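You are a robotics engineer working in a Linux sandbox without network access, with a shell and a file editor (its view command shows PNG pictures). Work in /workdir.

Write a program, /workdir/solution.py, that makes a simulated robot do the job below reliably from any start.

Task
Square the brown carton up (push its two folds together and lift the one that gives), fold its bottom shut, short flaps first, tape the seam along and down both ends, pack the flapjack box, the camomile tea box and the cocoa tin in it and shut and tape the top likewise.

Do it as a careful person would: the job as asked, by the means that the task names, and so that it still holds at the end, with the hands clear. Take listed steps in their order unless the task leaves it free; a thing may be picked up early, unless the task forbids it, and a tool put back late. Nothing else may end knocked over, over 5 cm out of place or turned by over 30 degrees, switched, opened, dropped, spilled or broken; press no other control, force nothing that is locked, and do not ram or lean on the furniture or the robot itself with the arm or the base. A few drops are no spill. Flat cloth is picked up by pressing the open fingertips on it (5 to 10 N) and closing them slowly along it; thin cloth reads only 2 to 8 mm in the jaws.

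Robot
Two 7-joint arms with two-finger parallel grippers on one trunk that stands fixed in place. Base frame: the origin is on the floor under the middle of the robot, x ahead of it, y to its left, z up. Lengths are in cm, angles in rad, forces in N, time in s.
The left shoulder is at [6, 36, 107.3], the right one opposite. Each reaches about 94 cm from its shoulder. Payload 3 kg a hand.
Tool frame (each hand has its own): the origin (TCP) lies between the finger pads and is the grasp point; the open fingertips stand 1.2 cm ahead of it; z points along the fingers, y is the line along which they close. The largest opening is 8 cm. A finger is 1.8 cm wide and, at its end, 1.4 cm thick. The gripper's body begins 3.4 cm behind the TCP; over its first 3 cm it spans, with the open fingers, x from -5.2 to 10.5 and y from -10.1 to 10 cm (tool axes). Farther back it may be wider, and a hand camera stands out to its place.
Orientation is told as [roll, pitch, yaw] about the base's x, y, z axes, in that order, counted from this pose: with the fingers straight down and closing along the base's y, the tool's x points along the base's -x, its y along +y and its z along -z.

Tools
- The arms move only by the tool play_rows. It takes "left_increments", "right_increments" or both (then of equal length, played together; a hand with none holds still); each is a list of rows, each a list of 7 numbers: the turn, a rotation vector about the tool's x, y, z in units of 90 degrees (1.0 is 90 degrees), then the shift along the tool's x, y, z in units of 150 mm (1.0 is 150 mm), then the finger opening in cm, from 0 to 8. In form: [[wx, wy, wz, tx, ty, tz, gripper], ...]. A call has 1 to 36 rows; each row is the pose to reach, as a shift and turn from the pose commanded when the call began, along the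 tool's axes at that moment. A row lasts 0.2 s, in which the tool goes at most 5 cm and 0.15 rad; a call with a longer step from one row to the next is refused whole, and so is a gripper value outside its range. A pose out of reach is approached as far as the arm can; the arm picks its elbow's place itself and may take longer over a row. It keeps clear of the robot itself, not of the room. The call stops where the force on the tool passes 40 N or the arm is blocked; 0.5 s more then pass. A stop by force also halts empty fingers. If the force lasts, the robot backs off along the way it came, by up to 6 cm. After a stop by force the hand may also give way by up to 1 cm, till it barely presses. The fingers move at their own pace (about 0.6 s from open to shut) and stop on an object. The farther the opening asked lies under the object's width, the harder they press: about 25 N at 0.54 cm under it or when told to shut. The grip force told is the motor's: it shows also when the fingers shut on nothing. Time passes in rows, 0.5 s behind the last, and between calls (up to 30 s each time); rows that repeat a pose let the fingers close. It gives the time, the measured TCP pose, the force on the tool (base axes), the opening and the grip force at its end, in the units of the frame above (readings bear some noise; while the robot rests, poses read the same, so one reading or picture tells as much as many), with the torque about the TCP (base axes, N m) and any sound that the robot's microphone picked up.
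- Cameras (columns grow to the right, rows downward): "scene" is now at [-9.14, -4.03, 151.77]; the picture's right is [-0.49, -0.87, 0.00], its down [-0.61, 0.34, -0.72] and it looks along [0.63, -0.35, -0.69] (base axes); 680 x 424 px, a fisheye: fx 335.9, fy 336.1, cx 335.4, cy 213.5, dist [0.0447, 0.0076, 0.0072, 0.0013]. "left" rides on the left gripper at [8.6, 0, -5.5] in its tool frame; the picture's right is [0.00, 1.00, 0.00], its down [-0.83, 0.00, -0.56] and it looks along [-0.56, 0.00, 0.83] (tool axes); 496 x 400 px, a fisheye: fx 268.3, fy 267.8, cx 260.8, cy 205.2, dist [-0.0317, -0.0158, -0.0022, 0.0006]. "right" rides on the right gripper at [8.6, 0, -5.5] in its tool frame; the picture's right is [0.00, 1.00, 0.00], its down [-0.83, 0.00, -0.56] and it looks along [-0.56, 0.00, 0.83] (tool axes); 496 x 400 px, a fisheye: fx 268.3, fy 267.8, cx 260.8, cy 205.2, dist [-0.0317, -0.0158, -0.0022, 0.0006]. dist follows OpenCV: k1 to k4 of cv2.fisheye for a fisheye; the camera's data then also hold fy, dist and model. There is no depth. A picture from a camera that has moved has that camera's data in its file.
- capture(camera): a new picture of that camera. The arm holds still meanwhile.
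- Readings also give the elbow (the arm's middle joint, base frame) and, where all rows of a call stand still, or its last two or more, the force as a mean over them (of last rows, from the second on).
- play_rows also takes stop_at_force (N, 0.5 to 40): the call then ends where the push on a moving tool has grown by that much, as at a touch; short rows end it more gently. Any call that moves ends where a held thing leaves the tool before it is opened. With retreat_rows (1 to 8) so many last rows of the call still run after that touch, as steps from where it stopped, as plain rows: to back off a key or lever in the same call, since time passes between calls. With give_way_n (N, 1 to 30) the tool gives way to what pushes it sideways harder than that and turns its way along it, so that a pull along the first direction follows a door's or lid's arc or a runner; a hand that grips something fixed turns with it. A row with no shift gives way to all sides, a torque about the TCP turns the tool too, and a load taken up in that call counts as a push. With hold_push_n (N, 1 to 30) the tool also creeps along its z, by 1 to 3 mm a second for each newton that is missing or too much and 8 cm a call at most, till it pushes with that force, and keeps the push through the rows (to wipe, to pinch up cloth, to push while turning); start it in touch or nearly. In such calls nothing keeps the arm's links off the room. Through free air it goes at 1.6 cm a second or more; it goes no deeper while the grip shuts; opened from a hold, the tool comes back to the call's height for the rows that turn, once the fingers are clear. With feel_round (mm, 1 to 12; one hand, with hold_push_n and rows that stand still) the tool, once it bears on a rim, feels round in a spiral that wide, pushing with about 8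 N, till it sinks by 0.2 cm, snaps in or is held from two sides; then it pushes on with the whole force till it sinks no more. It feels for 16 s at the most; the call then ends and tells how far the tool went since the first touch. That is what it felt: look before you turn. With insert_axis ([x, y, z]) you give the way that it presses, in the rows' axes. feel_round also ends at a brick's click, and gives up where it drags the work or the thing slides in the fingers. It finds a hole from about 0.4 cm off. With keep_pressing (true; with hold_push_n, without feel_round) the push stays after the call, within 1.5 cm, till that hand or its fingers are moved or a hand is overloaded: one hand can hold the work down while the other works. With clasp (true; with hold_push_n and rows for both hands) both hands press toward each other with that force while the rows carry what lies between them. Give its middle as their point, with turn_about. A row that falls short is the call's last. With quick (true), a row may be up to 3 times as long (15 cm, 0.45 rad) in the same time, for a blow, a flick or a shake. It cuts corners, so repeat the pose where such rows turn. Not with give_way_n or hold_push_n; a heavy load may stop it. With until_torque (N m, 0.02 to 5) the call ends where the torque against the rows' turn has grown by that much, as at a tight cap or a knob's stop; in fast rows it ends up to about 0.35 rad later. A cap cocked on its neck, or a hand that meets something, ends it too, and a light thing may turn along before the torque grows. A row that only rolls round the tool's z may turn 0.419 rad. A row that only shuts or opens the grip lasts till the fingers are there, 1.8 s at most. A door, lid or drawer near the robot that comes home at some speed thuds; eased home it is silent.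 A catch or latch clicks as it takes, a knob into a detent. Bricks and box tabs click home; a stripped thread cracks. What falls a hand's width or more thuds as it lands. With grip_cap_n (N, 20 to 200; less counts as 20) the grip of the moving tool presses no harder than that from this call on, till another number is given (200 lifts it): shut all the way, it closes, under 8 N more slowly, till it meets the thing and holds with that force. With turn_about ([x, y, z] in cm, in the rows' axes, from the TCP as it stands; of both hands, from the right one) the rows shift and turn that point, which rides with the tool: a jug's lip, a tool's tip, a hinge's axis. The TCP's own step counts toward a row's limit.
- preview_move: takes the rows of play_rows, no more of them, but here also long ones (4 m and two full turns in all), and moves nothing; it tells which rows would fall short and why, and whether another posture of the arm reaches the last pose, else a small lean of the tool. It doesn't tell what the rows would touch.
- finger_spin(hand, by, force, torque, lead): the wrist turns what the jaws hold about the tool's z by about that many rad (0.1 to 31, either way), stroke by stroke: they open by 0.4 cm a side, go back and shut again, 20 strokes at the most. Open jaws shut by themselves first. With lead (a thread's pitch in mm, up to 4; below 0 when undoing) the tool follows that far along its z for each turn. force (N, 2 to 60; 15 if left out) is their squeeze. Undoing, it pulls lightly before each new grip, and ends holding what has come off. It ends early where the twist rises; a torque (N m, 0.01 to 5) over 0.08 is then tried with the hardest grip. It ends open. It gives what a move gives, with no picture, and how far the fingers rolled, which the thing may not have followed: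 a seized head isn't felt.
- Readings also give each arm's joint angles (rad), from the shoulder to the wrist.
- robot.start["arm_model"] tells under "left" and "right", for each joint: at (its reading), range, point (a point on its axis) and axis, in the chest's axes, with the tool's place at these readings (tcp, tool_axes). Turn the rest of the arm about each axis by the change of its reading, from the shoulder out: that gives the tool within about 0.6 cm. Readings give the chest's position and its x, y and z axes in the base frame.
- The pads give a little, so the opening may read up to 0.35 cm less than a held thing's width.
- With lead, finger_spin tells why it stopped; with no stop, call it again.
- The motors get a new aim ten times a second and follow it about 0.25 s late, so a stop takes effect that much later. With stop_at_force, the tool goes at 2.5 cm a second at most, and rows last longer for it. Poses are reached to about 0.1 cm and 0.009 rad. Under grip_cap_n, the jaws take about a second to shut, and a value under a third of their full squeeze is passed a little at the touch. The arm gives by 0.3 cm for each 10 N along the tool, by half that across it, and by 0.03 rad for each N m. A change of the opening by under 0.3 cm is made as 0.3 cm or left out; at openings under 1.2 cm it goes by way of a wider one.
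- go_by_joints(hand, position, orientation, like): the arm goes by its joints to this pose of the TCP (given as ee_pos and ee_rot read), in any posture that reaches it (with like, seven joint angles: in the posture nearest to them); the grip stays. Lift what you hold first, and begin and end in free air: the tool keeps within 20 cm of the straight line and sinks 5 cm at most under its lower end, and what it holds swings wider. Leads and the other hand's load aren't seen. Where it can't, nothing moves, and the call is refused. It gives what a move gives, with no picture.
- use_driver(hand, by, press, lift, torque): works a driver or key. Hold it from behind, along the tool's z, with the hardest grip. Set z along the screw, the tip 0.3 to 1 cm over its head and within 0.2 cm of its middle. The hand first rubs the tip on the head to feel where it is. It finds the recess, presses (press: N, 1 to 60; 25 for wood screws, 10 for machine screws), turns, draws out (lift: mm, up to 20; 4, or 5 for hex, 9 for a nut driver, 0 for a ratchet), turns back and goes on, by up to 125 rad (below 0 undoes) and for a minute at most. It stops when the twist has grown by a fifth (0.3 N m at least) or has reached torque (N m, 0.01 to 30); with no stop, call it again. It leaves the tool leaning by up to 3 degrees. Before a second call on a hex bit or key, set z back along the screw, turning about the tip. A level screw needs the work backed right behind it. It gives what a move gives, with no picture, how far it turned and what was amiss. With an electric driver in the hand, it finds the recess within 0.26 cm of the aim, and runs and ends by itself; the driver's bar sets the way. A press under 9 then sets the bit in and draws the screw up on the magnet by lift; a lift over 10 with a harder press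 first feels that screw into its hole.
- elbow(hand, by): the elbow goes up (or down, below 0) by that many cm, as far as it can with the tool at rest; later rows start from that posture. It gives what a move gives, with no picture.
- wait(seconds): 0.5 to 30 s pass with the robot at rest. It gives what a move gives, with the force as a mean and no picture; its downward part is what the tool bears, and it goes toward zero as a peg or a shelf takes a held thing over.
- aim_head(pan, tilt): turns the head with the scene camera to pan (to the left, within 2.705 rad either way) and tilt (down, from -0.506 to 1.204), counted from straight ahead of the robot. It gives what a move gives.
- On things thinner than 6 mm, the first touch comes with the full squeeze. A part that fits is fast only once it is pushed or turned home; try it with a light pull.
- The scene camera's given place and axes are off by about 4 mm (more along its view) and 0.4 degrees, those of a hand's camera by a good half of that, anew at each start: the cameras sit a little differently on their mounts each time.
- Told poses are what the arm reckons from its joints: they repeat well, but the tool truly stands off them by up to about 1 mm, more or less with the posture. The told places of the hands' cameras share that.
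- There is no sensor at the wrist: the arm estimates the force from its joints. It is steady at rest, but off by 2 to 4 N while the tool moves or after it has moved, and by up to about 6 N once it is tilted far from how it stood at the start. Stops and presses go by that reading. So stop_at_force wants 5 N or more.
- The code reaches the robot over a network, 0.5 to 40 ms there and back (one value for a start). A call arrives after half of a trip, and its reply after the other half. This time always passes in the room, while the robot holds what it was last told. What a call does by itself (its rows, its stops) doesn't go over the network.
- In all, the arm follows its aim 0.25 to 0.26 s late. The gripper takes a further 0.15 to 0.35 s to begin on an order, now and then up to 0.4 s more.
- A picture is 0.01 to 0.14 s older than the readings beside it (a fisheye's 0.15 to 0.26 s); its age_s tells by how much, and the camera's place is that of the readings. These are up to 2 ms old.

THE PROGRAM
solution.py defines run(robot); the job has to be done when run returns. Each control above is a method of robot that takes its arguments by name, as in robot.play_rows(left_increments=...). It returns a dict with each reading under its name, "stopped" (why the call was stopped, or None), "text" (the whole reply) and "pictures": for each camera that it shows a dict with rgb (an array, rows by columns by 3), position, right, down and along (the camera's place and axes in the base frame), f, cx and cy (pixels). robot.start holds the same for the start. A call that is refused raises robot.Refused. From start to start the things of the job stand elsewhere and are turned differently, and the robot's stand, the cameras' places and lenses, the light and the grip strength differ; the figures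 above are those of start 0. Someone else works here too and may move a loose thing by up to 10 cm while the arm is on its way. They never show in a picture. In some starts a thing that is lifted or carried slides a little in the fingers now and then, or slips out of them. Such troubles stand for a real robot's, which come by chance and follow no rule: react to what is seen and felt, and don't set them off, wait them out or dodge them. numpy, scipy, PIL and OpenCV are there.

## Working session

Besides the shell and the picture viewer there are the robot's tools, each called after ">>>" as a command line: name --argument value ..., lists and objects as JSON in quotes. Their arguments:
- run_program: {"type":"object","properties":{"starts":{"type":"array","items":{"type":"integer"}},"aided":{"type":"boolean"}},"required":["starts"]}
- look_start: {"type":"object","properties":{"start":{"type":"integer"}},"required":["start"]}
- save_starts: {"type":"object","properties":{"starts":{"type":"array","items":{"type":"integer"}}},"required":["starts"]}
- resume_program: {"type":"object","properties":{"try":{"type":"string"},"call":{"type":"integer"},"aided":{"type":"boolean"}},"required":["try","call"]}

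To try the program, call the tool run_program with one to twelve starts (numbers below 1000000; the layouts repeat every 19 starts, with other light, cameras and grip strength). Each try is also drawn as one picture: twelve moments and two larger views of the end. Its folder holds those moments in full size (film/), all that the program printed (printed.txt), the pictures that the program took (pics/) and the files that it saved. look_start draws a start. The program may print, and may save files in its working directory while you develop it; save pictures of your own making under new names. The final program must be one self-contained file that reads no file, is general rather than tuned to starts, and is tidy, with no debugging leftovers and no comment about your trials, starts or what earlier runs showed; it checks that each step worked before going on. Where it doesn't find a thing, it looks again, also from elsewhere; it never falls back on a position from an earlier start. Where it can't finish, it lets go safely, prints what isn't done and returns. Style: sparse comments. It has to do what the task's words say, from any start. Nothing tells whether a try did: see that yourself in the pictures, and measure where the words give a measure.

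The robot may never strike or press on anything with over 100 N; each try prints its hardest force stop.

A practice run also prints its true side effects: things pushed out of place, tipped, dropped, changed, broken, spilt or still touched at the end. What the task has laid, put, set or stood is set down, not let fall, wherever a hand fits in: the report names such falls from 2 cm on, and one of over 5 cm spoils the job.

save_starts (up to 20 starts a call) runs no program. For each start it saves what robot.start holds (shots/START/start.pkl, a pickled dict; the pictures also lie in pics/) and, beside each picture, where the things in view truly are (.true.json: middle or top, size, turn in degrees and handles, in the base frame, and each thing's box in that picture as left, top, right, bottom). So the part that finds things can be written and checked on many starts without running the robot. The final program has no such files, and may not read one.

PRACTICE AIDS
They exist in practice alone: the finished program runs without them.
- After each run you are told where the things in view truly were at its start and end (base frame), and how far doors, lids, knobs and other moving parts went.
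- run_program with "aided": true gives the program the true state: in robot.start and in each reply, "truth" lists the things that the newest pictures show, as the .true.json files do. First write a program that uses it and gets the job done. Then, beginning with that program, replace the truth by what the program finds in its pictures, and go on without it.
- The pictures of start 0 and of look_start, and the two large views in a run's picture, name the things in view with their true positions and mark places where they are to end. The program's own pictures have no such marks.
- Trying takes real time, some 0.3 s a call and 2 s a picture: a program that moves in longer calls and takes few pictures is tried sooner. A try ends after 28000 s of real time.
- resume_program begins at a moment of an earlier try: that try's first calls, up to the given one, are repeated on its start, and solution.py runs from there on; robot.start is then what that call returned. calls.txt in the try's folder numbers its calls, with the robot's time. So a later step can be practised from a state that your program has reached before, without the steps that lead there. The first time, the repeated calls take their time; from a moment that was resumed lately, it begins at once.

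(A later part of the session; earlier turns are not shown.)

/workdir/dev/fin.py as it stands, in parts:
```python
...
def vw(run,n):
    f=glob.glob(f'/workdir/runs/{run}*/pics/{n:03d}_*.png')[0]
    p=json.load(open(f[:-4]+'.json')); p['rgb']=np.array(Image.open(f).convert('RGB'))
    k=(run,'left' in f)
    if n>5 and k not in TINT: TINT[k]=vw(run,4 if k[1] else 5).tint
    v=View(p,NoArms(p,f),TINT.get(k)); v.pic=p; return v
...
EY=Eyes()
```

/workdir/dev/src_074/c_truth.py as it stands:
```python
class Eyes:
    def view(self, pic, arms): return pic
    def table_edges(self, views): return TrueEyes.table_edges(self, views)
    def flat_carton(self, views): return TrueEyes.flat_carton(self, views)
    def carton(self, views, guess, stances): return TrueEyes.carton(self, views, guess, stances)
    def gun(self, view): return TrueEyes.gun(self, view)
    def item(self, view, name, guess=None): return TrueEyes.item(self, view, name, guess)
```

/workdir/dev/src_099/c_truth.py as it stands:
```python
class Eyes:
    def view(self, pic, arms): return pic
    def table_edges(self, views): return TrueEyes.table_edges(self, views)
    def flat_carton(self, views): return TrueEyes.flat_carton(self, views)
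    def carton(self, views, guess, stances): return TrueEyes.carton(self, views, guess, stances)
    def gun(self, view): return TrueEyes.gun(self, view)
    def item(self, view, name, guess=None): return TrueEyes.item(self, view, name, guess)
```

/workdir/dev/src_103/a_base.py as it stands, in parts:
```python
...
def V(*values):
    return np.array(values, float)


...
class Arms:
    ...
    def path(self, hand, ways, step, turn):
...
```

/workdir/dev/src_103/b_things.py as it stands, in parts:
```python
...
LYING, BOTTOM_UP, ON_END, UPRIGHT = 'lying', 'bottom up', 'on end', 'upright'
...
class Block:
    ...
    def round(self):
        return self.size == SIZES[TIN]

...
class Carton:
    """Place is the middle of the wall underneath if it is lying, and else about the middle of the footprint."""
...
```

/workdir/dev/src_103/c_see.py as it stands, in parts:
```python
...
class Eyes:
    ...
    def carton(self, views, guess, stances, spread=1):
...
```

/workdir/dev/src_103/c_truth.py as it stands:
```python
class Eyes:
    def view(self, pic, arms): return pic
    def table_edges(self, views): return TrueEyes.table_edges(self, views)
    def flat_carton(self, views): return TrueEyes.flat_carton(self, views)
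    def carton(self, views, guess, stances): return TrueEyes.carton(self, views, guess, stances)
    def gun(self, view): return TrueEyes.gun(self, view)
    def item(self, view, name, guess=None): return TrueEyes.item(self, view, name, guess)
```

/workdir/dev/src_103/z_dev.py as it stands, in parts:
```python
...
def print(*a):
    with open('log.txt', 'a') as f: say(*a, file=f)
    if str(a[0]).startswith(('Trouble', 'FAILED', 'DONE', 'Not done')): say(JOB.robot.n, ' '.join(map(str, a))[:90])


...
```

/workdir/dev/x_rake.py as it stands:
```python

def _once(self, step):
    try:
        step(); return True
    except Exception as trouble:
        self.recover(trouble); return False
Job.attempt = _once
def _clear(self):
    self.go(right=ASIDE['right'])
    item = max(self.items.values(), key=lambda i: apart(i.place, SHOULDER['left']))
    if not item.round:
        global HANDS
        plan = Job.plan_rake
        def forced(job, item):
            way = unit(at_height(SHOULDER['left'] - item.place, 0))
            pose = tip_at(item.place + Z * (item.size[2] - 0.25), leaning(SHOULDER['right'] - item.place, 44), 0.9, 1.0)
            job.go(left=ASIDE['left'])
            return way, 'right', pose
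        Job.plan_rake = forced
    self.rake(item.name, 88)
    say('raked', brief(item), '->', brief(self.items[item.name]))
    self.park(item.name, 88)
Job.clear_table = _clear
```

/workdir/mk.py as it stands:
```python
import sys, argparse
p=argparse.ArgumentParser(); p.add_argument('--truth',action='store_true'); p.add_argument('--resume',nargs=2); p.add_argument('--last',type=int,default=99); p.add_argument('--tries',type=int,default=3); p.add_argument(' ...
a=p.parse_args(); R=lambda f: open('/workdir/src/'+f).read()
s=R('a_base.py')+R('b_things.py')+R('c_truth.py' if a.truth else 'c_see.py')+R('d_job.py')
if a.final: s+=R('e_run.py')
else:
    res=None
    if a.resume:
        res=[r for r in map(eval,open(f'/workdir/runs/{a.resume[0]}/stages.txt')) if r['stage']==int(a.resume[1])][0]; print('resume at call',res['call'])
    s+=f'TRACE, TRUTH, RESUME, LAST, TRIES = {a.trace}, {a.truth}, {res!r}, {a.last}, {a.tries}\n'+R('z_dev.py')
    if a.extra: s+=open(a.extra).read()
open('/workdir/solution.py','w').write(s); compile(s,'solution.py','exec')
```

>>> resume_program --try "runs/103_start125" --call 50 --aided true

```text
start 125: the program ran to its end; ended at 140 s after 31 calls; force stops 0; side effects: none; picture: runs/105_start125/film.png
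truly, at the start (base frame, cm): brown carton middle [71.4, -21.0, 74.2], turned -87.0 degrees; flapjack box middle [63.8, 0.1, 76.1], turned 18.0 degrees; brown carton inside top [66.5, -21.3, 81.8], turned -87.0 degrees; camomile tea box middle [66.4, 20.3, 76.4], turned -8.0 degrees; cocoa tin middle [81.1, -2.2, 76.8], turned 77.0 degrees; brown carton front bottom flap middle [62.1, -21.5, 74.2], turned to 0.0 degrees (shut 90.0, open 0.0); brown carton left bottom flap middle [62.3, -18.0, 74.8], turned to 0.0 degrees (shut 90.0, open 0.0); brown carton back bottom flap middle [62.8, -36.4, 75.1], turned to 0.0 degrees (shut 90.0, open 0.0); brown carton left wall middle [71.3, -17.5, 74.8], turned to 2.0 degrees (shut 90.0, open 0.0); brown carton back wall middle [72.1, -36.0, 75.1], turned to 178.0 degrees (shut 90.0, open 0.0)
truly, at the end (base frame, cm): brown carton middle [71.4, -21.0, 74.2], turned -87.0 degrees; flapjack box middle [59.1, 32.8, 76.1], turned 90.0 degrees; brown carton inside top [66.5, -21.3, 81.8], turned -87.0 degrees; camomile tea box middle [68.7, 32.9, 76.4], turned -90.0 degrees; cocoa tin middle [78.3, 32.5, 76.8], turned 24.0 degrees; brown carton back bottom flap middle [62.8, -36.4, 75.1], turned to 0.0 degrees (shut 90.0, open 0.0); brown carton back wall middle [72.1, -36.0, 75.1], turned to 178.0 degrees (shut 90.0, open 0.0); stapler arm middle [116.5, 32.8, 78.1], turned to -0.0 degrees (shut 0.0, open 9.0); brown carton front bottom flap middle [62.1, -21.5, 74.2], turned to 0.0 degrees (shut 90.0, open 0.0); stapler middle [116.5, 33.0, 75.6], turned -89.0 degrees; brown carton left bottom flap middle [62.3, -18.0, 74.8], turned to 0.0 degrees (shut 90.0, open 0.0); brown carton back top flap middle [81.5, -35.6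, 75.1], turned to 0.0 degrees (shut 90.0, open 0.0); brown carton left wall middle [71.3, -17.5, 74.8], turned to 2.0 degrees (shut 90.0, open 0.0); red tape gun middle [82.5, -57.7, 76.9], turned 33.0 degrees
truly, parts that move: brown carton front bottom flap turns from 90 (shut) to 0 (open) degrees: 0 at the start, 0 to 0 on the way, 0 at the end; brown carton left bottom flap turns from 90 (shut) to 0 (open) degrees: 0 at the start, 0 to 0 on the way, 0 at the end; brown carton back bottom flap turns from 90 (shut) to 0 (open) degrees: 0 at the start, 0 to 0 on the way, 0 at the end; brown carton left wall turns from 90 (shut) to 0 (open) degrees: 2 at the start, 2 to 2 on the way, 2 at the end; brown carton back wall turns from 90 (shut) to 0 (open) degrees: 178 at the start, 178 to 178 on the way, 178 at the end; brown carton back top flap turns from 90 (shut) to 0 (open) degrees: 0 at the start, 0 to 0 on the way, 0 at the end; brown carton left top flap turns from 90 (shut) to 0 (open) degrees: 0 at the start, 0 to 0 on the way, 0 at the end; brown carton front top flap turns from 90 (shut) to 0 (open) degrees: 0 at the start, 0 to 0 on the way, 0 at the end
raked coco (90.5,-4.1) 0 h5.6 -> coco (82.5,-1.0) 0 h5.6
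31 DONE 31
```

>>> run_program --starts '[11,13]' --aided true

```text
start 11: the program ran to its end; ended at 49 s after 31 calls; force stops 0; side effects: none; picture: runs/106_start11/film.png
truly, at the start (base frame, cm): brown carton middle [71.4, -21.0, 74.2], turned -87.0 degrees; flapjack box middle [63.8, 0.1, 76.1], turned 18.0 degrees; brown carton inside top [66.5, -21.3, 81.8], turned -87.0 degrees; camomile tea box middle [66.4, 20.3, 76.4], turned -8.0 degrees; cocoa tin middle [81.1, -2.2, 76.8], turned 77.0 degrees; brown carton back bottom flap middle [62.8, -36.4, 75.1], turned to 0.0 degrees (shut 90.0, open 0.0); brown carton front bottom flap middle [62.1, -21.5, 74.2], turned to 0.0 degrees (shut 90.0, open 0.0); brown carton left bottom flap middle [62.3, -18.0, 74.8], turned to 0.0 degrees (shut 90.0, open 0.0); brown carton back wall middle [72.1, -36.0, 75.1], turned to 178.0 degrees (shut 90.0, open 0.0); brown carton left wall middle [71.3, -17.5, 74.8], turned to 2.0 degrees (shut 90.0, open 0.0); brown carton back top flap middle [81.5, -35.6, 75.1], turned to 0.0 degrees (shut 90.0, open 0.0); brown carton front top flap middle [80.8, -20.6, 74.2], turned to 0.0 degrees (shut 90.0, open 0.0); brown carton left top flap middle [80.2, -17.1, 74.8], turned to 0.0 degrees (shut 90.0, open 0.0)
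truly, at the end (base frame, cm): brown carton middle [71.4, -21.0, 74.2], turned -87.0 degrees; flapjack box middle [55.8, 4.1, 76.1], turned 19.0 degrees; brown carton inside top [66.5, -21.3, 81.8], turned -87.0 degrees; camomile tea box middle [66.4, 20.3, 76.4], turned -8.0 degrees; cocoa tin middle [78.3, 33.1, 76.8], turned -13.0 degrees; brown carton back bottom flap middle [62.8, -36.4, 75.1], turned to 0.0 degrees (shut 90.0, open 0.0); brown carton back wall middle [72.1, -36.0, 75.1], turned to 178.0 degrees (shut 90.0, open 0.0); stapler arm middle [116.5, 32.8, 78.1], turned to -0.0 degrees (shut 0.0, open 9.0); brown carton front bottom flap middle [62.1, -21.5, 74.2], turned to 0.0 degrees (shut 90.0, open 0.0); stapler middle [116.5, 33.0, 75.6], turned -89.0 degrees; brown carton left bottom flap middle [62.3, -18.0, 74.8], turned to 0.0 degrees (shut 90.0, open 0.0); brown carton back top flap middle [81.5, -35.6, 75.1], turned to 0.0 degrees (shut 90.0, open 0.0); brown carton left wall middle [71.3, -17.5, 74.8], turned to 2.0 degrees (shut 90.0, open 0.0); red tape gun middle [82.5, -57.7, 76.9], turned 33.0 degrees
truly, parts that move: brown carton back bottom flap turns from 90 (shut) to 0 (open) degrees: 0 at the start, 0 to 0 on the way, 0 at the end; brown carton front bottom flap turns from 90 (shut) to 0 (open) degrees: 0 at the start, 0 to 0 on the way, 0 at the end; brown carton left bottom flap turns from 90 (shut) to 0 (open) degrees: 0 at the start, 0 to 0 on the way, 0 at the end; brown carton back wall turns from 90 (shut) to 0 (open) degrees: 178 at the start, 178 to 178 on the way, 178 at the end; brown carton left wall turns from 90 (shut) to 0 (open) degrees: 2 at the start, 2 to 2 on the way, 2 at the end; brown carton back top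 flap turns from 90 (shut) to 0 (open) degrees: 0 at the start, 0 to 0 on the way, 0 at the end; brown carton front top flap turns from 90 (shut) to 0 (open) degrees: 0 at the start, 0 to 0 on the way, 0 at the end; brown carton left top flap turns from 90 (shut) to 0 (open) degrees: 0 at the start, 0 to 0 on the way, 0 at the end
raked coco (80.9,-2.2) 0 h5.6 -> coco (72.5,2.0) 0 h5.6
31 DONE 31

start 13: the program ran to its end; ended at 71 s after 43 calls; force stops 0; side effects: none; picture: runs/106_start13/film.png
truly, at the start (base frame, cm): brown carton middle [69.9, -29.0, 74.2], turned -114.0 degrees; flapjack box middle [72.1, 4.7, 76.1], turned 23.0 degrees; brown carton inside top [65.4, -27.0, 81.8], turned -114.0 degrees; camomile tea box middle [86.3, -1.0, 76.4], turned 114.0 degrees; cocoa tin middle [59.4, -2.5, 76.8], turned 23.0 degrees; brown carton back bottom flap middle [55.3, -38.9, 75.1], turned to 0.0 degrees (shut 90.0, open 0.0); brown carton front bottom flap middle [61.3, -25.2, 74.2], turned to 0.0 degrees (shut 90.0, open 0.0); brown carton left bottom flap middle [63.1, -22.2, 74.8], turned to 0.0 degrees (shut 90.0, open 0.0); brown carton back wall middle [63.9, -42.7, 75.1], turned to 178.0 degrees (shut 90.0, open 0.0); brown carton left wall middle [71.3, -25.8, 74.8], turned to 2.0 degrees (shut 90.0, open 0.0); brown carton back top flap middle [72.5, -46.5, 75.1], turned to 0.0 degrees (shut 90.0, open 0.0)
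truly, at the end (base frame, cm): brown carton middle [69.9, -29.0, 74.2], turned -114.0 degrees; flapjack box middle [72.1, 4.7, 76.1], turned 23.0 degrees; brown carton inside top [65.4, -27.0, 81.8], turned -114.0 degrees; camomile tea box middle [75.1, 26.2, 76.4], turned 90.0 degrees; cocoa tin middle [59.4, -2.5, 76.8], turned 23.0 degrees; brown carton back bottom flap middle [55.3, -38.9, 75.1], turned to 0.0 degrees (shut 90.0, open 0.0); brown carton back wall middle [63.9, -42.7, 75.1], turned to 178.0 degrees (shut 90.0, open 0.0); brown carton back top flap middle [72.5, -46.5, 75.1], turned to 0.0 degrees (shut 90.0, open 0.0); stapler arm middle [111.5, 22.8, 78.1], turned to -0.0 degrees (shut 0.0, open 9.0); brown carton front bottom flap middle [61.3, -25.2, 74.2], turned to 0.0 degrees (shut 90.0, open 0.0); stapler middle [111.5, 23.0, 75.6], turned -89.0 degrees; brown carton left bottom flap middle [63.1, -22.2, 74.8], turned to 0.0 degrees (shut 90.0, open 0.0); brown carton left wall middle [71.3, -25.8, 74.8], turned to 2.0 degrees (shut 90.0, open 0.0); brown carton front top flap middle [78.5, -32.8, 74.2], turned to 0.0 degrees (shut 90.0, open 0.0); brown carton left top flap middle [79.6, -29.4, 74.8], turned to 0.0 degrees (shut 90.0, open 0.0)
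truly, parts that move: brown carton back bottom flap turns from 90 (shut) to 0 (open) degrees: 0 at the start, 0 to 0 on the way, 0 at the end; brown carton front bottom flap turns from 90 (shut) to 0 (open) degrees: 0 at the start, 0 to 0 on the way, 0 at the end; brown carton left bottom flap turns from 90 (shut) to 0 (open) degrees: 0 at the start, 0 to 0 on the way, 0 at the end; brown carton back wall turns from 90 (shut) to 0 (open) degrees: 178 at the start, 178 to 178 on the way, 178 at the end; brown carton left wall turns from 90 (shut) to 0 (open) degrees: 2 at the start, 2 to 2 on the way, 2 at the end; brown carton back top flap turns from 90 (shut) to 0 (open) degrees: 0 at the start, 0 to 0 on the way, 0 at the end; brown carton front top flap turns from 90 (shut) to 0 (open) degrees: 0 at the start, 0 to 0 on the way, 0 at the end; brown carton left top flap turns from 90 (shut) to 0 (open) degrees: 0 at the start, 0 to 0 on the way, 0 at the end
raked camo (86.0,-1.1) 113 h4.8 -> camo (84.0,-8.2) 115 h4.8
43 DONE 43
```

```bash
cd /workdir; for s in 11 13; do grep -v "^ *[0-9]* \(table\|flat\|gun\)" runs/106_start$s/log.txt | cut -c1-170; done; cat runs/103_start127/printed.txt; cat runs/103_start132/printed.txt
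```

```text
== 0 look round 0
  5 item 0.95 coco (80.9,-2.2) 0 h5.6  | true coco (81.1,-2.2) 77 h5.6 
  5 item 0.86 flap (63.7,0.0) 18 h4.2  | true flap (63.8,0.1) 18 h4.2 
  5 item 1.00 camo (66.3,20.5) 170 h4.8  | true camo (66.4,20.3) -8 h4.8 
== 1 clear the table 5
  10 item 1.03 coco (81.0,-2.3) 0 h5.6  | true coco (81.1,-2.2) 77 h5.6 
    grip left 5.32 19.3
  19 item 1.01 coco (72.5,2.0) 0 h5.6  | true coco (73.1,1.7) 77 h5.6 
  23 item 0.83 coco (73.0,1.9) 0 h5.6  | true coco (73.1,1.7) 77 h5.6 
    grip left 5.35 19.7
    set down -0.05 off 6 [-0.7 -0.3 -1. ]
DONE 31
== 0 look round 0
  5 item 0.74 coco (59.1,-2.5) 0 h5.6  | true coco (59.4,-2.5) 23 h5.6 
  5 item 0.82 flap (72.2,4.8) 22 h4.2  | true flap (72.1,4.7) 23 h4.2 
  5 item 0.88 camo (86.0,-1.1) 113 h4.8  | true camo (86.3,-1.0) 114 h4.8 
== 1 clear the table 5
  10 item 1.15 camo (86.5,-1.0) 116 h4.8  | true camo (86.3,-1.0) 114 h4.8 
  18 item 1.01 camo (84.0,-8.2) 115 h4.8  | true camo (83.9,-8.2) 115 h4.8 
  23 item 1.18 camo (83.9,-8.2) 115 h4.8  | true camo (83.9,-8.2) 115 h4.8 
  31 item 0.86 camo (76.2,-4.0) 115 h4.8  | true camo (76.1,-4.0) 115 h4.8 
  35 item 0.97 camo (76.3,-4.2) 115 h4.8  | true camo (76.1,-4.0) 115 h4.8 
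    grip left 5.08 17.5
    set down -0.07 off 6 [-0.6  3.3 -2.5]
DONE 43
Trouble: stopped in row 25 (right hand): the force on the tool passed its limit at 42 N (the readings are from after the stop); the commanded pose is now the measured one
The carton is packed and taped.
Trouble: a thing slipped out of the left hand
The carton is packed and taped.
```

View /workdir/runs/106_start13/film.png

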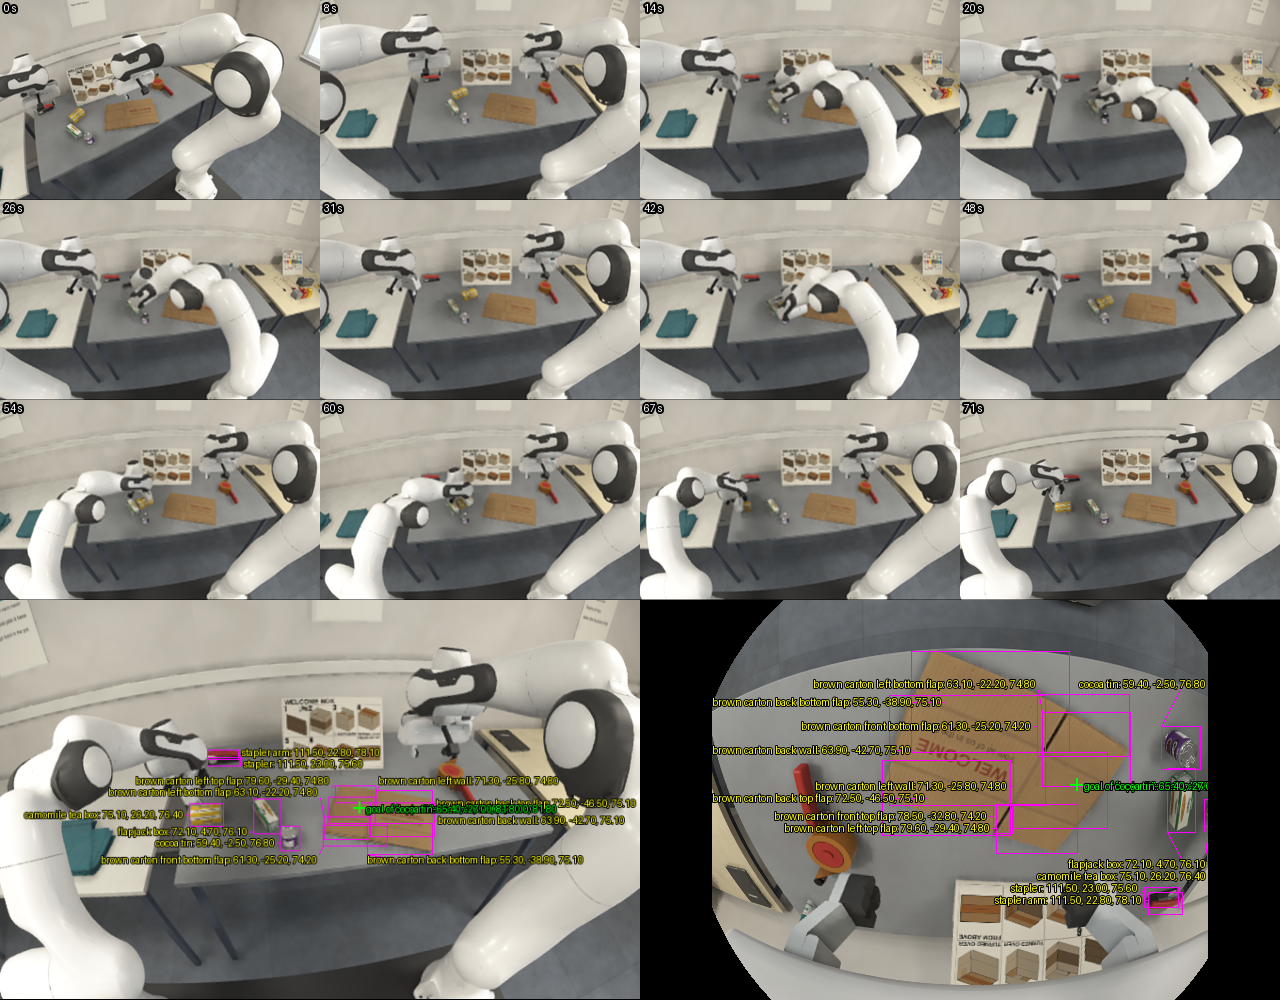

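```bash
cd /workdir; cat dev/moves.py; python dev/moves.py 2>/dev/null | tail -40; cat runs/106_start13/calls.txt | head -24 | tr '\n' ';'
```

```text
import glob,re,numpy as np
for f in sorted(glob.glob('/workdir/runs/*/log.txt')):
    last={}; gripped=None; stage=''
    for l in open(f):
        if l.startswith('=='): stage=l.split()[1]
        m=re.search(r'(\d+) item .*\| true (\w+) \(([-\d.]+),([-\d.]+)\)',l)
        g=re.search(r'grip left ([\d.]+)',l)
        if g and float(g[1])>1 and last: last.pop(cur,None)
        if m:
            cur=m[2]; p=np.array([float(m[3]),float(m[4])])
            if cur in last and np.linalg.norm(p-last[cur])>2.5:
                print(f.split('/')[-2],stage,m[1],cur,last[cur],p,'d%.1f'%np.linalg.norm(p-last[cur]),'L%.0f R%.0f'%(np.hypot(*(p-(6,36))),np.hypot(*(p-(6,-36)))))
            last[cur]=p
070_start23 1 19 camo [78.7 17.1] [85.1  9.9] d9.6 L83 R91
070_start24 1 37 flap [80.8  0.2] [72.8  4. ] d8.9 L74 R78
070_start30 1 43 flap [63.9  0. ] [69.5 -3.2] d6.4 L75 R71
070_start32 1 37 camo [86.3 -1. ] [78.2  2.9] d9.0 L79 R82
070_start32 6 298 camo [67.2 26.2] [61.4 27. ] d5.9 L56 R84
070_start33 6 309 flap [75.1 32.9] [69.2 36.1] d6.7 L63 R96
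073_start39 6 323 coco [65.6 32.8] [64.9 23.7] d9.1 L60 R84
073_start43 1 37 flap [80.8  0.2] [73.   3.8] d8.6 L74 R78
073_start43 6 347 camo [75.  33.5] [79.1 36.6] d5.1 L73 R103
073_start44 1 37 camo [92. 15.] [83.3 17.1] d8.9 L80 R94
073_start49 6 266 coco [78.6 33.2] [78.3 27.6] d5.6 L73 R96
076_start50 1 18 flap [79.1 17.5] [73.3 21.8] d7.2 L69 R89
076_start65 1 30 coco [67.7  6.4] [61.3 14. ] d9.9 L60 R75
076_start66 1 40 coco [60.7  6.6] [67.9  9.1] d7.6 L67 R77
076_start70 1 37 camo [86.3 -1. ] [78.2  2.8] d8.9 L79 R82
076_start70 6 424 camo [69.2 23.1] [60.4 24.8] d9.0 L56 R82
085_start66 1 31 coco [60.7  6.6] [57.3  2.2] d5.6 L61 R64
085_start68 6 329 camo [68.9 33.1] [66.8 23.6] d9.7 L62 R85
085_start70 1 37 camo [86.3 -1. ] [78.2  2.7] d8.9 L80 R82
085_start73 1 30 coco [53.3 -3.2] [ 54. -11.] d7.8 L67 R54
085_start74 6 327 camo [75.  33.3] [68.9 33.6] d6.1 L63 R94
086_start74 1 29 camo [76.8  4.7] [73.1 10.8] d7.1 L72 R82
090_start81 1 37 flap [80.8  0.2] [73.   3.9] d8.6 L74 R78
090_start82 1 37 camo [92. 15.] [83.4 17.1] d8.9 L80 R94
090_start82 6 324 flap [78.3 33. ] [71.9 37. ] d7.5 L66 R98
090_start89 1 37 camo [86.3 -1. ] [78.2  2.7] d8.9 L80 R82
090_start90 6 310 flap [75.  32.9] [67.5 35.1] d7.8 L62 R94
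091_start96 6 1279 flap [75.1 32.9] [71.1 38.3] d6.7 L65 R99
098_start100 1 37 flap [80.8  0.2] [72.9  4. ] d8.8 L74 R78
098_start101 1 37 camo [92.  15.1] [83.3 17.1] d8.9 L80 R94
098_start101 6 422 flap [78.3 33.1] [72.8 30.3] d6.2 L67 R94
098_start104 1 29 camo [84.   7.3] [76.2  6.7] d7.8 L76 R82
098_start108 1 37 camo [86.3 -1. ] [73.7  6.9] d14.9 L74 R80
098_start110 1 29 camo [83.6  8.1] [84.1 13.5] d5.4 L81 R92
100_start119 1 40 flap [80.8  0.2] [73.2  3.8] d8.4 L75 R78
102_start114 1 18 camo [89.8 18.7] [86.4 26. ] d8.1 L81 R102
102_start119 1 37 flap [80.8  0.2] [72.8  4. ] d8.9 L74 R78
105_start125 1 19 coco [90.5 -4.1] [82.5 -0.5] d8.8 L85 R84
106_start13 1 18 camo [86.3 -1. ] [83.9 -8.2] d7.6 L90 R83
106_start13 1 31 camo [83.9 -8.2] [76.1 -4. ] d8.9 L81 R77
1 1.4 s aim_head;2 3.2 s play_rows;3 4.2 s wait;4 4.2 s capture;5 4.4 s capture;6 8.1 s play_rows;7 9.8 s play_rows;8 14.3 s play_rows;9 15.3 s wait;10 15.3 s capture;11 16.6 s play_rows;12 18.7 s play_rows;13 20.4 s play_rows;14 22.6 s play_rows;15 23.3 s play_rows;16 24.6 s play_rows;17 25.6 s wait;18 25.6 s capture;19 30.0 s play_rows;20 31.1 s play_rows;21 34.4 s play_rows;22 35.4 s wait;23 35.4 s capture;24 36.7 s play_rows;
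```

```bash
cd /workdir; python - <<'E'
for s in (127,123):
    L=[l.split() for l in open(f'runs/103_start{s}/calls.txt') if l.strip()]
    out='';
    for l in L:
        k={'play_rows':'p','wait':'w','capture':'C','go_by_joints':'J'}.get(l[3],'?')
        out+=k if k!='C' else 'C%s '%l[0]
    print(s,len(L),L[-1][1],out,'\n')
E
cat dev/w.py
```

```text
127 482 1034.3 ?pwC4 C5 ppwC9 pppppppppwC20 pppppppppwC31 ppppwC37 pwC40 pppppppppwC51 pppppwC58 pppppwC65 pppppppppppppppppppppJwC89 C90 ppppppppppwC102 C103 pwC106 C107 ppppppppwC117 C118 pppppwC125 C126 pppppppwC135 C136 ppppppppwC146 C147 ppppppppppppppppppppwC169 pJpwC174 pppppppJpwC185 pppppwC192 pppppppppppppppppppJpppppppppppppppppppppwC235 C236 pwC239 C240 pJpppppppJpwC253 C254 pwC257 C258 ppppwC264 C265 pwC268 C269 ppwC273 pwC276 ppppppppppwC288 pJwC292 C293 ppwC297 ppppppppppwC309 pwC312 C313 ppwC317 ppppppppppwC329 pwC332 C333 ppppwC339 C340 pwC343 C344 pppppppwC353 C354 ppppppppwC364 C365 pppppppwC374 C375 pppppppwC384 C385 ppppppppppppppppppppwC407 pJpwC412 pppppwC419 ppppppppppppppppppppJpppppppppppppppppppppwC463 C464 ppJpwC470 pppppppJpwC481 p 

123 446 964.1 ?pwC4 C5 ppwC9 pppppppppwC20 pppppppppwC31 pppppppppwC42 pppppwC49 pppppppppppppppppppppJwC73 C74 ppppppppppwC86 C87 pwC90 C91 ppppppppwC101 C102 pppppwC109 C110 pppppppwC119 C120 ppppppppppppppppppppwC142 pJpwC147 pppppppJpwC158 pppppwC165 pppppppppppppppppppJpppppppppppppppppppppwC208 C209 pwC212 C213 pJpppppppJpwC226 C227 pwC230 C231 ppppwC237 C238 pwC241 C242 ppwC246 pwC249 ppppppppppwC261 pJwC265 C266 ppwC270 ppppppppppwC282 pwC285 C286 ppwC290 ppppppppppwC302 pwC305 C306 ppppwC312 C313 pwC316 C317 ppppppppwC327 C328 pppppppwC337 C338 pppppppwC347 C348 ppppppppppppppppppppwC370 pJpwC375 pppppwC382 ppppppppppppppppppppJpppppppppppppppppppppJwC427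 C428 ppJpwC434 pppppppJpwC445 p 

import sys, glob, numpy as np
from PIL import Image
sys.path.insert(0,'/workdir/dev')
from v import tile
ims=[];L=[]
for a in sys.argv[3:]:
    if ':' in a: run,a=a.split(':')
    f=glob.glob(f'/workdir/runs/{run}*/pics/{int(a):03d}_*.png')[0]
    im=np.array(Image.open(f).convert('RGB'))
    if 'scene' not in f: im=im[::-1,::-1]
    ims.append(np.ascontiguousarray(im)); L.append(run+':'+f.split('/')[-1][:-4])
tile(ims,int(sys.argv[1]),float(sys.argv[2]),labels=L)
```

```bash
cd /workdir; ls runs/103_start127/pics | grep png | sed -n 10,30p | tr '\n' ' '; sed -n 117,148p runs/103_start127/calls.txt | cut -d' ' -f1,2 | tr '\n' ';'; echo; sed -n 101,121p runs/103_start123/calls.txt | cut -d' ' -f1,2 | tr '\n' ';'
```

```text
051_left.png 066_right.png 075_right.png 084_right.png 114_left.png 115_right.png 130_left.png 131_right.png 135_left.png 136_right.png 148_left.png 149_right.png 157_left.png 158_right.png 169_left.png 170_right.png 181_left.png 182_right.png 207_right.png 212_right.png 224_right.png 117 238.9;118 239.0;119 244.8;120 247.5;121 251.4;122 254.5;123 257.0;124 258.0;125 258.0;126 258.1;127 265.5;128 268.0;129 274.0;130 276.5;131 280.4;132 283.5;133 287.4;134 288.4;135 288.4;136 288.5;137 294.0;138 299.2;139 300.3;140 301.4;141 303.5;142 304.8;143 305.7;144 310.2;145 311.3;146 311.3;147 311.3;148 317.3;
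101 214.9;102 215.0;103 220.6;104 223.3;105 227.0;106 230.1;107 232.7;108 233.7;109 233.7;110 233.8;111 241.4;112 243.9;113 249.9;114 252.4;115 256.4;116 259.5;117 263.4;118 264.4;119 264.5;120 264.5;121 271.0;
```

```bash
cd /workdir; python dev/w.py 3 1.0 103_start127:157 169 181 158 170 182; sed -n 148,170p runs/103_start127/calls.txt | cut -d' ' -f1,2 | tr '\n' ';'
```

```text
148 317.3;149 319.2;150 320.8;151 323.2;152 324.5;153 328.0;154 330.4;155 332.4;156 334.1;157 338.2;158 339.5;159 343.4;160 345.1;161 347.4;162 348.6;163 349.5;164 350.2;165 350.9;166 353.4;167 355.7;168 356.7;169 356.7;170 363.3;
```

View /tmp/a.png

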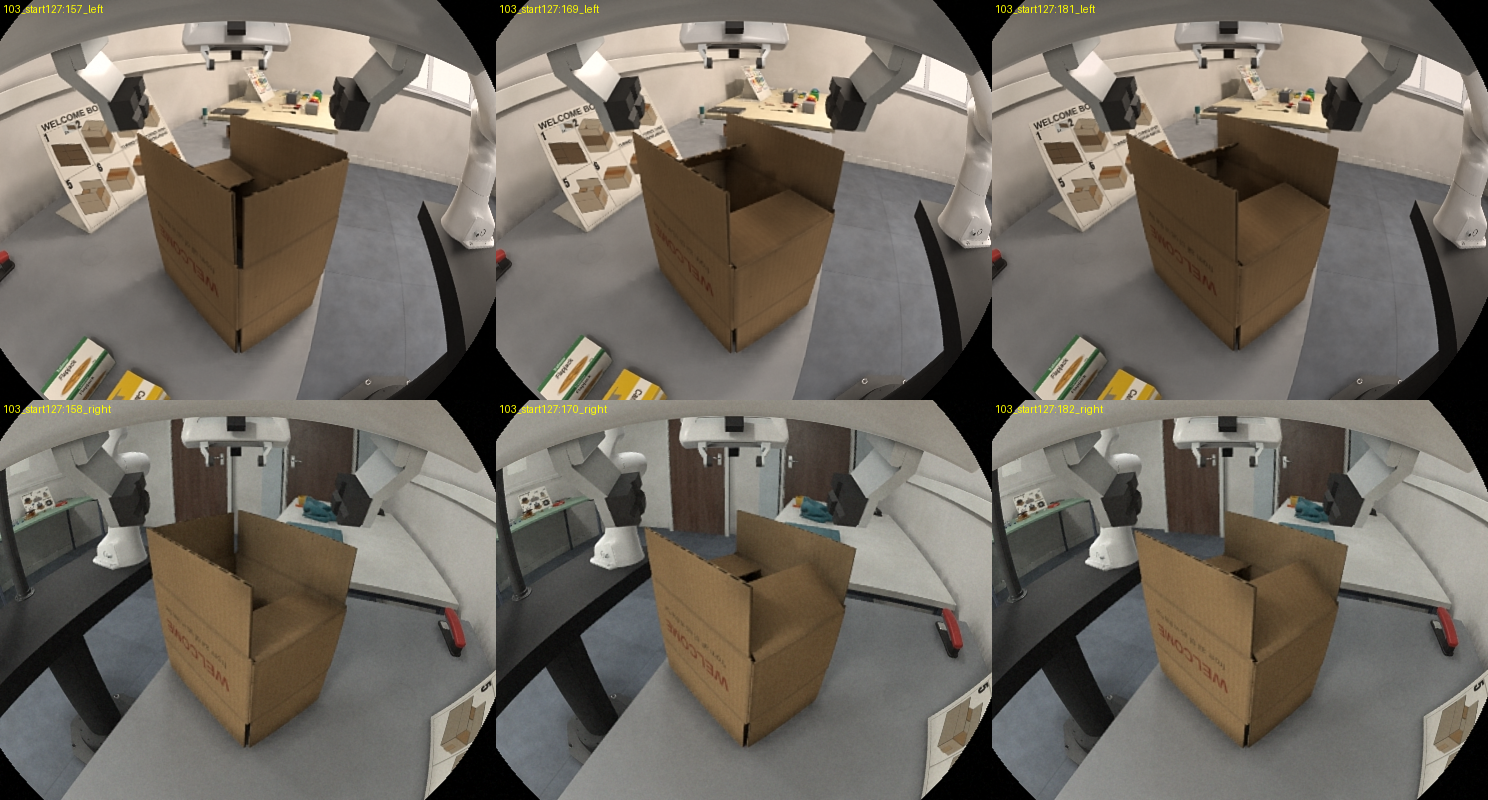

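```bash
cd /workdir; python - <<'E'
import glob
L=[l.split() for l in open('runs/103_start127/calls.txt') if l.strip()]
caps=[l[0] for l in L if l[3]=='capture']
P=sorted(f.split('/')[-1] for f in glob.glob('runs/103_start127/pics/*.png') if '/000_' not in f)
print(len(caps),len(P)); print([(c,p) for c,p in zip(caps,P) if 330<int(c)<370])
print([(l[0],l[1]) for l in L[336:366]])
E
```

```text
72 72
[('332', '382_left.png'), ('333', '383_right.png'), ('339', '389_left.png'), ('340', '390_right.png'), ('343', '394_left.png'), ('344', '395_right.png'), ('353', '404_left.png'), ('354', '405_right.png'), ('364', '416_left.png'), ('365', '417_right.png')]
[('337', '716.4'), ('338', '717.4'), ('339', '717.4'), ('340', '717.4'), ('341', '722.2'), ('342', '723.2'), ('343', '723.2'), ('344', '723.3'), ('345', '728.3'), ('346', '731.0'), ('347', '736.7'), ('348', '737.8'), ('349', '739.1'), ('350', '739.9'), ('351', '742.8'), ('352', '743.8'), ('353', '743.8'), ('354', '743.8'), ('355', '749.2'), ('356', '754.1'), ('357', '755.2'), ('358', '756.5'), ('359', '758.6'), ('360', '759.8'), ('361', '760.7'), ('362', '765.4'), ('363', '766.4'), ('364', '766.4'), ('365', '766.4'), ('366', '771.3')]
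```

```bash
cd /workdir; python dev/w.py 3 1.0 103_start127:389 394 404 390 395 405; cat dev/fin.py; python - <<'E'
import sys; sys.path.insert(0,'dev')
from fin import *
for a,b in ((389,390),(394,395),(404,405),(416,417)):
    c=EY.carton([vw('103_start127',a),vw('103_start127',b)],Carton(UPRIGHT,V(62,-3,74),-28),[UPRIGHT])
    print(a,c.place.round(1),round(c.yaw,1),{k:round(v) for k,v in c.flaps.items()})
E
```

```text
import sys,glob,json,numpy as np
from PIL import Image
sys.path.insert(0,'/workdir/dev')
import kin as _kin
exec(''.join(open('/workdir/src/'+f).read() for f in ('a_base.py','b_things.py','c_see.py','d_job.py')))
np.set_printoptions(precision=2,suppress=True)
class NoArms:
    def __init__(s,pic,cam):
        ax=np.column_stack([pic[k] for k in ('right','down','along')])
        T=np.column_stack([(0,1,0),(-.83,0,-.56),(-.56,0,.83)]); R=Rotation.from_matrix(ax@np.linalg.inv(T)).as_matrix()
        s.pose=Pose(V(*pic['position'])-R@V(8.6,0,-5.5),R); s.cam=cam
    def measured(s,h): return s.pose
    def width(s,h): return 8.0
def vw(run,n):
    f=glob.glob(f'/workdir/runs/{run}*/pics/{n:03d}_*.png')[0]
    p=json.load(open(f[:-4]+'.json')); p['rgb']=np.array(Image.open(f).convert('RGB'))
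    k=(run,'left' in f)
    if n>5 and k not in TINT: TINT[k]=vw(run,4 if k[1] else 5).tint
    v=View(p,NoArms(p,f),TINT.get(k)); v.pic=p; return v
TINT={}
EY=Eyes()Traceback (most recent call last):
  File "<stdin>", line 4, in <module>
  File "/workdir/dev/fin.py", line 18, in vw
    if n>5 and k not in TINT: TINT[k]=vw(run,4 if k[1] else 5).tint
                                      ~~^^^^^^^^^^^^^^^^^^^^^^
  File "/workdir/dev/fin.py", line 15, in vw
    f=glob.glob(f'/workdir/runs/{run}*/pics/{n:03d}_*.png')[0]
      ~~~~~~~~~~~~~~~~~~~~~~~~~~~~~~~~~~~~~~~~~~~~~~~~~~~~~^^^
IndexError: list index out of range
```

View /tmp/a.png

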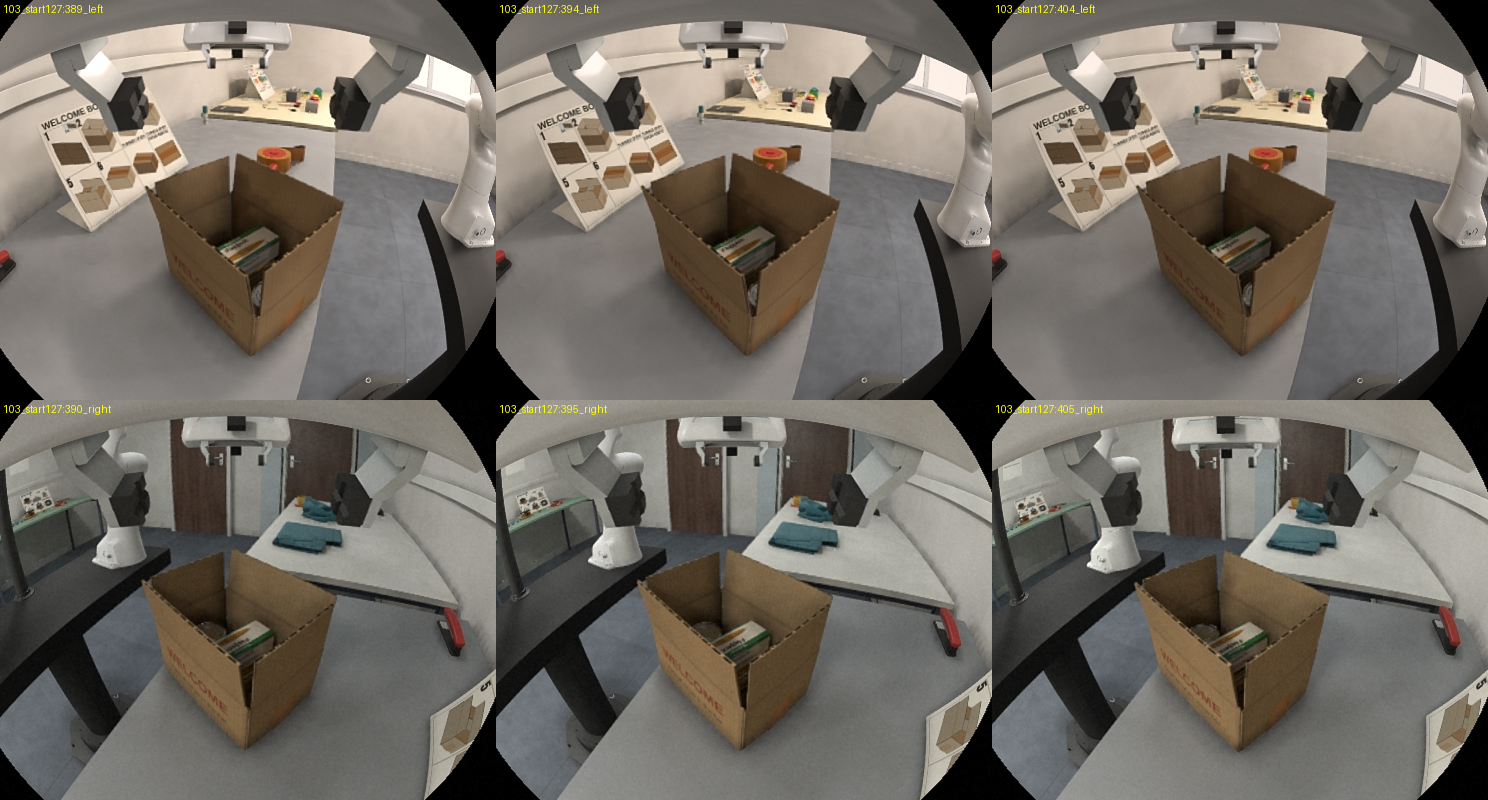

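```bash
cd /workdir; python mk.py --final; cp solution.py dev/final_107.py; awk 'length>120' solution.py | wc -l; diff dev/final_103.py solution.py; python -m pyflakes solution.py 2>&1 | head
```

```text
0
925,926c925,926
<     def see_item(self, name):
<         self.items[name] = self.eyes.item(self.view('left'), name) or self.find_item(name)
---
>     def see_item(self, name, hand='left'):
>         self.items[name] = self.eyes.item(self.view(hand), name) or self.find_item(name)
969a970,984
>     def plan_rake(self, item):
>         """The way to draw an item, and the hand and pose that reach its top; the left hand goes first."""
>         way = unit(at_height(SHOULDER['left'] - item.place, 0))
>         if self.carton.stance != LYING and apart(item.place, self.carton.place) < 25:
>             way = unit(item.place - self.carton.place)
>         sides = {'left': way, 'right': SHOULDER['right'] - item.place}
>         ends = [item.place + toward(item.yaw) * k * (item.size[0] / 2 - 2.5) for k in (0, 0.5, -0.5, 1, -1)]
>         depth, edge, gap = (1.0, 0.0, 8.0) if item.round else (0.25, 0.9, 1.0)
>         plans = [(hand, tip_at(end + Z * (item.size[2] - depth), leaning(sides[hand], tilt), edge, gap))
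>                  for hand in HANDS for tilt in (38, 44) for end in ends]
>         hand, pose = max(plans, key=lambda plan: min(spare_reach(*plan), 0))
>         require(spare_reach(hand, pose) > -1.5, f'the {item.name} is out of reach')
>         self.go(**{OTHER[hand]: ASIDE[OTHER[hand]]})
>         return way, hand, pose
> 
971,989c986,1001
<         """Draws an item that no hold reaches toward the arm, with the fingertips on its top."""
<         for again in (True, False):
<             item = self.items[name]
<             way = unit(at_height(SHOULDER['left'] - item.place, 0))
<             if self.carton.stance != LYING and apart(item.place, self.carton.place) < 25:
<                 way = unit(item.place - self.carton.place)
<             ends = [item.place + toward(item.yaw) * k * (item.size[0] / 2 - 2.5) for k in (0, 0.5, -0.5, 1, -1)]
<             poses = [tip_at(p + Z * item.size[2], leaning(way, 38), 0.9, 1.0) for p in ends]
<             pose = next((p for p in poses if spare_reach('left', p) > 0), None)
<             pose = pose or max(poses, key=lambda p: spare_reach('left', p))
<             if again:
<                 self.go(high, left=pose + Z * 8 + way * 3)
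<                 self.see_item(name)
<         self.go(pose.p[2] + 6, left=pose + Z * 1.2)
<         self.arms.move('left', pose - Z * 0.25, step=0.3)
<         self.arms.move('left', pose - Z * 0.25 + way * 9, step=1.2)
<         self.items[name] = replace(self.items[name], place=self.items[name].place + way * 8)
<         self.arms.travel(left=[pose + way * 9 + Z * 10])
<         self.see_item(name)
---
>         """Draws a far item toward the left arm: a box with the fingertips on its top, the tin by its rim."""
>         A = self.arms
>         way, hand, pose = self.plan_rake(self.items[name])
>         self.go(high, **{hand: pose + Z * 8 + way * 3})
>         item = self.see_item(name, hand)
>         way, hand, pose = self.plan_rake(item)
>         self.go(pose.p[2] + 6, **{hand: pose + Z * 1.5})
>         A.move(hand, pose, step=0.3)
>         if item.round:
>             A.grip(hand, item.size[1], 0.9, force=20)
>         A.move(hand, A.aim[hand] + way * 9, step=1.2)
>         A.release(hand, pose.gap)
>         self.items[name] = replace(item, place=item.place + way * 8)
>         A.travel(**{hand: [pose + way * 9 + Z * 10]})
>         self.see_item(name, hand)
>         self.go(right=ASIDE['right'])
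python3.13: No module named pyflakes
```

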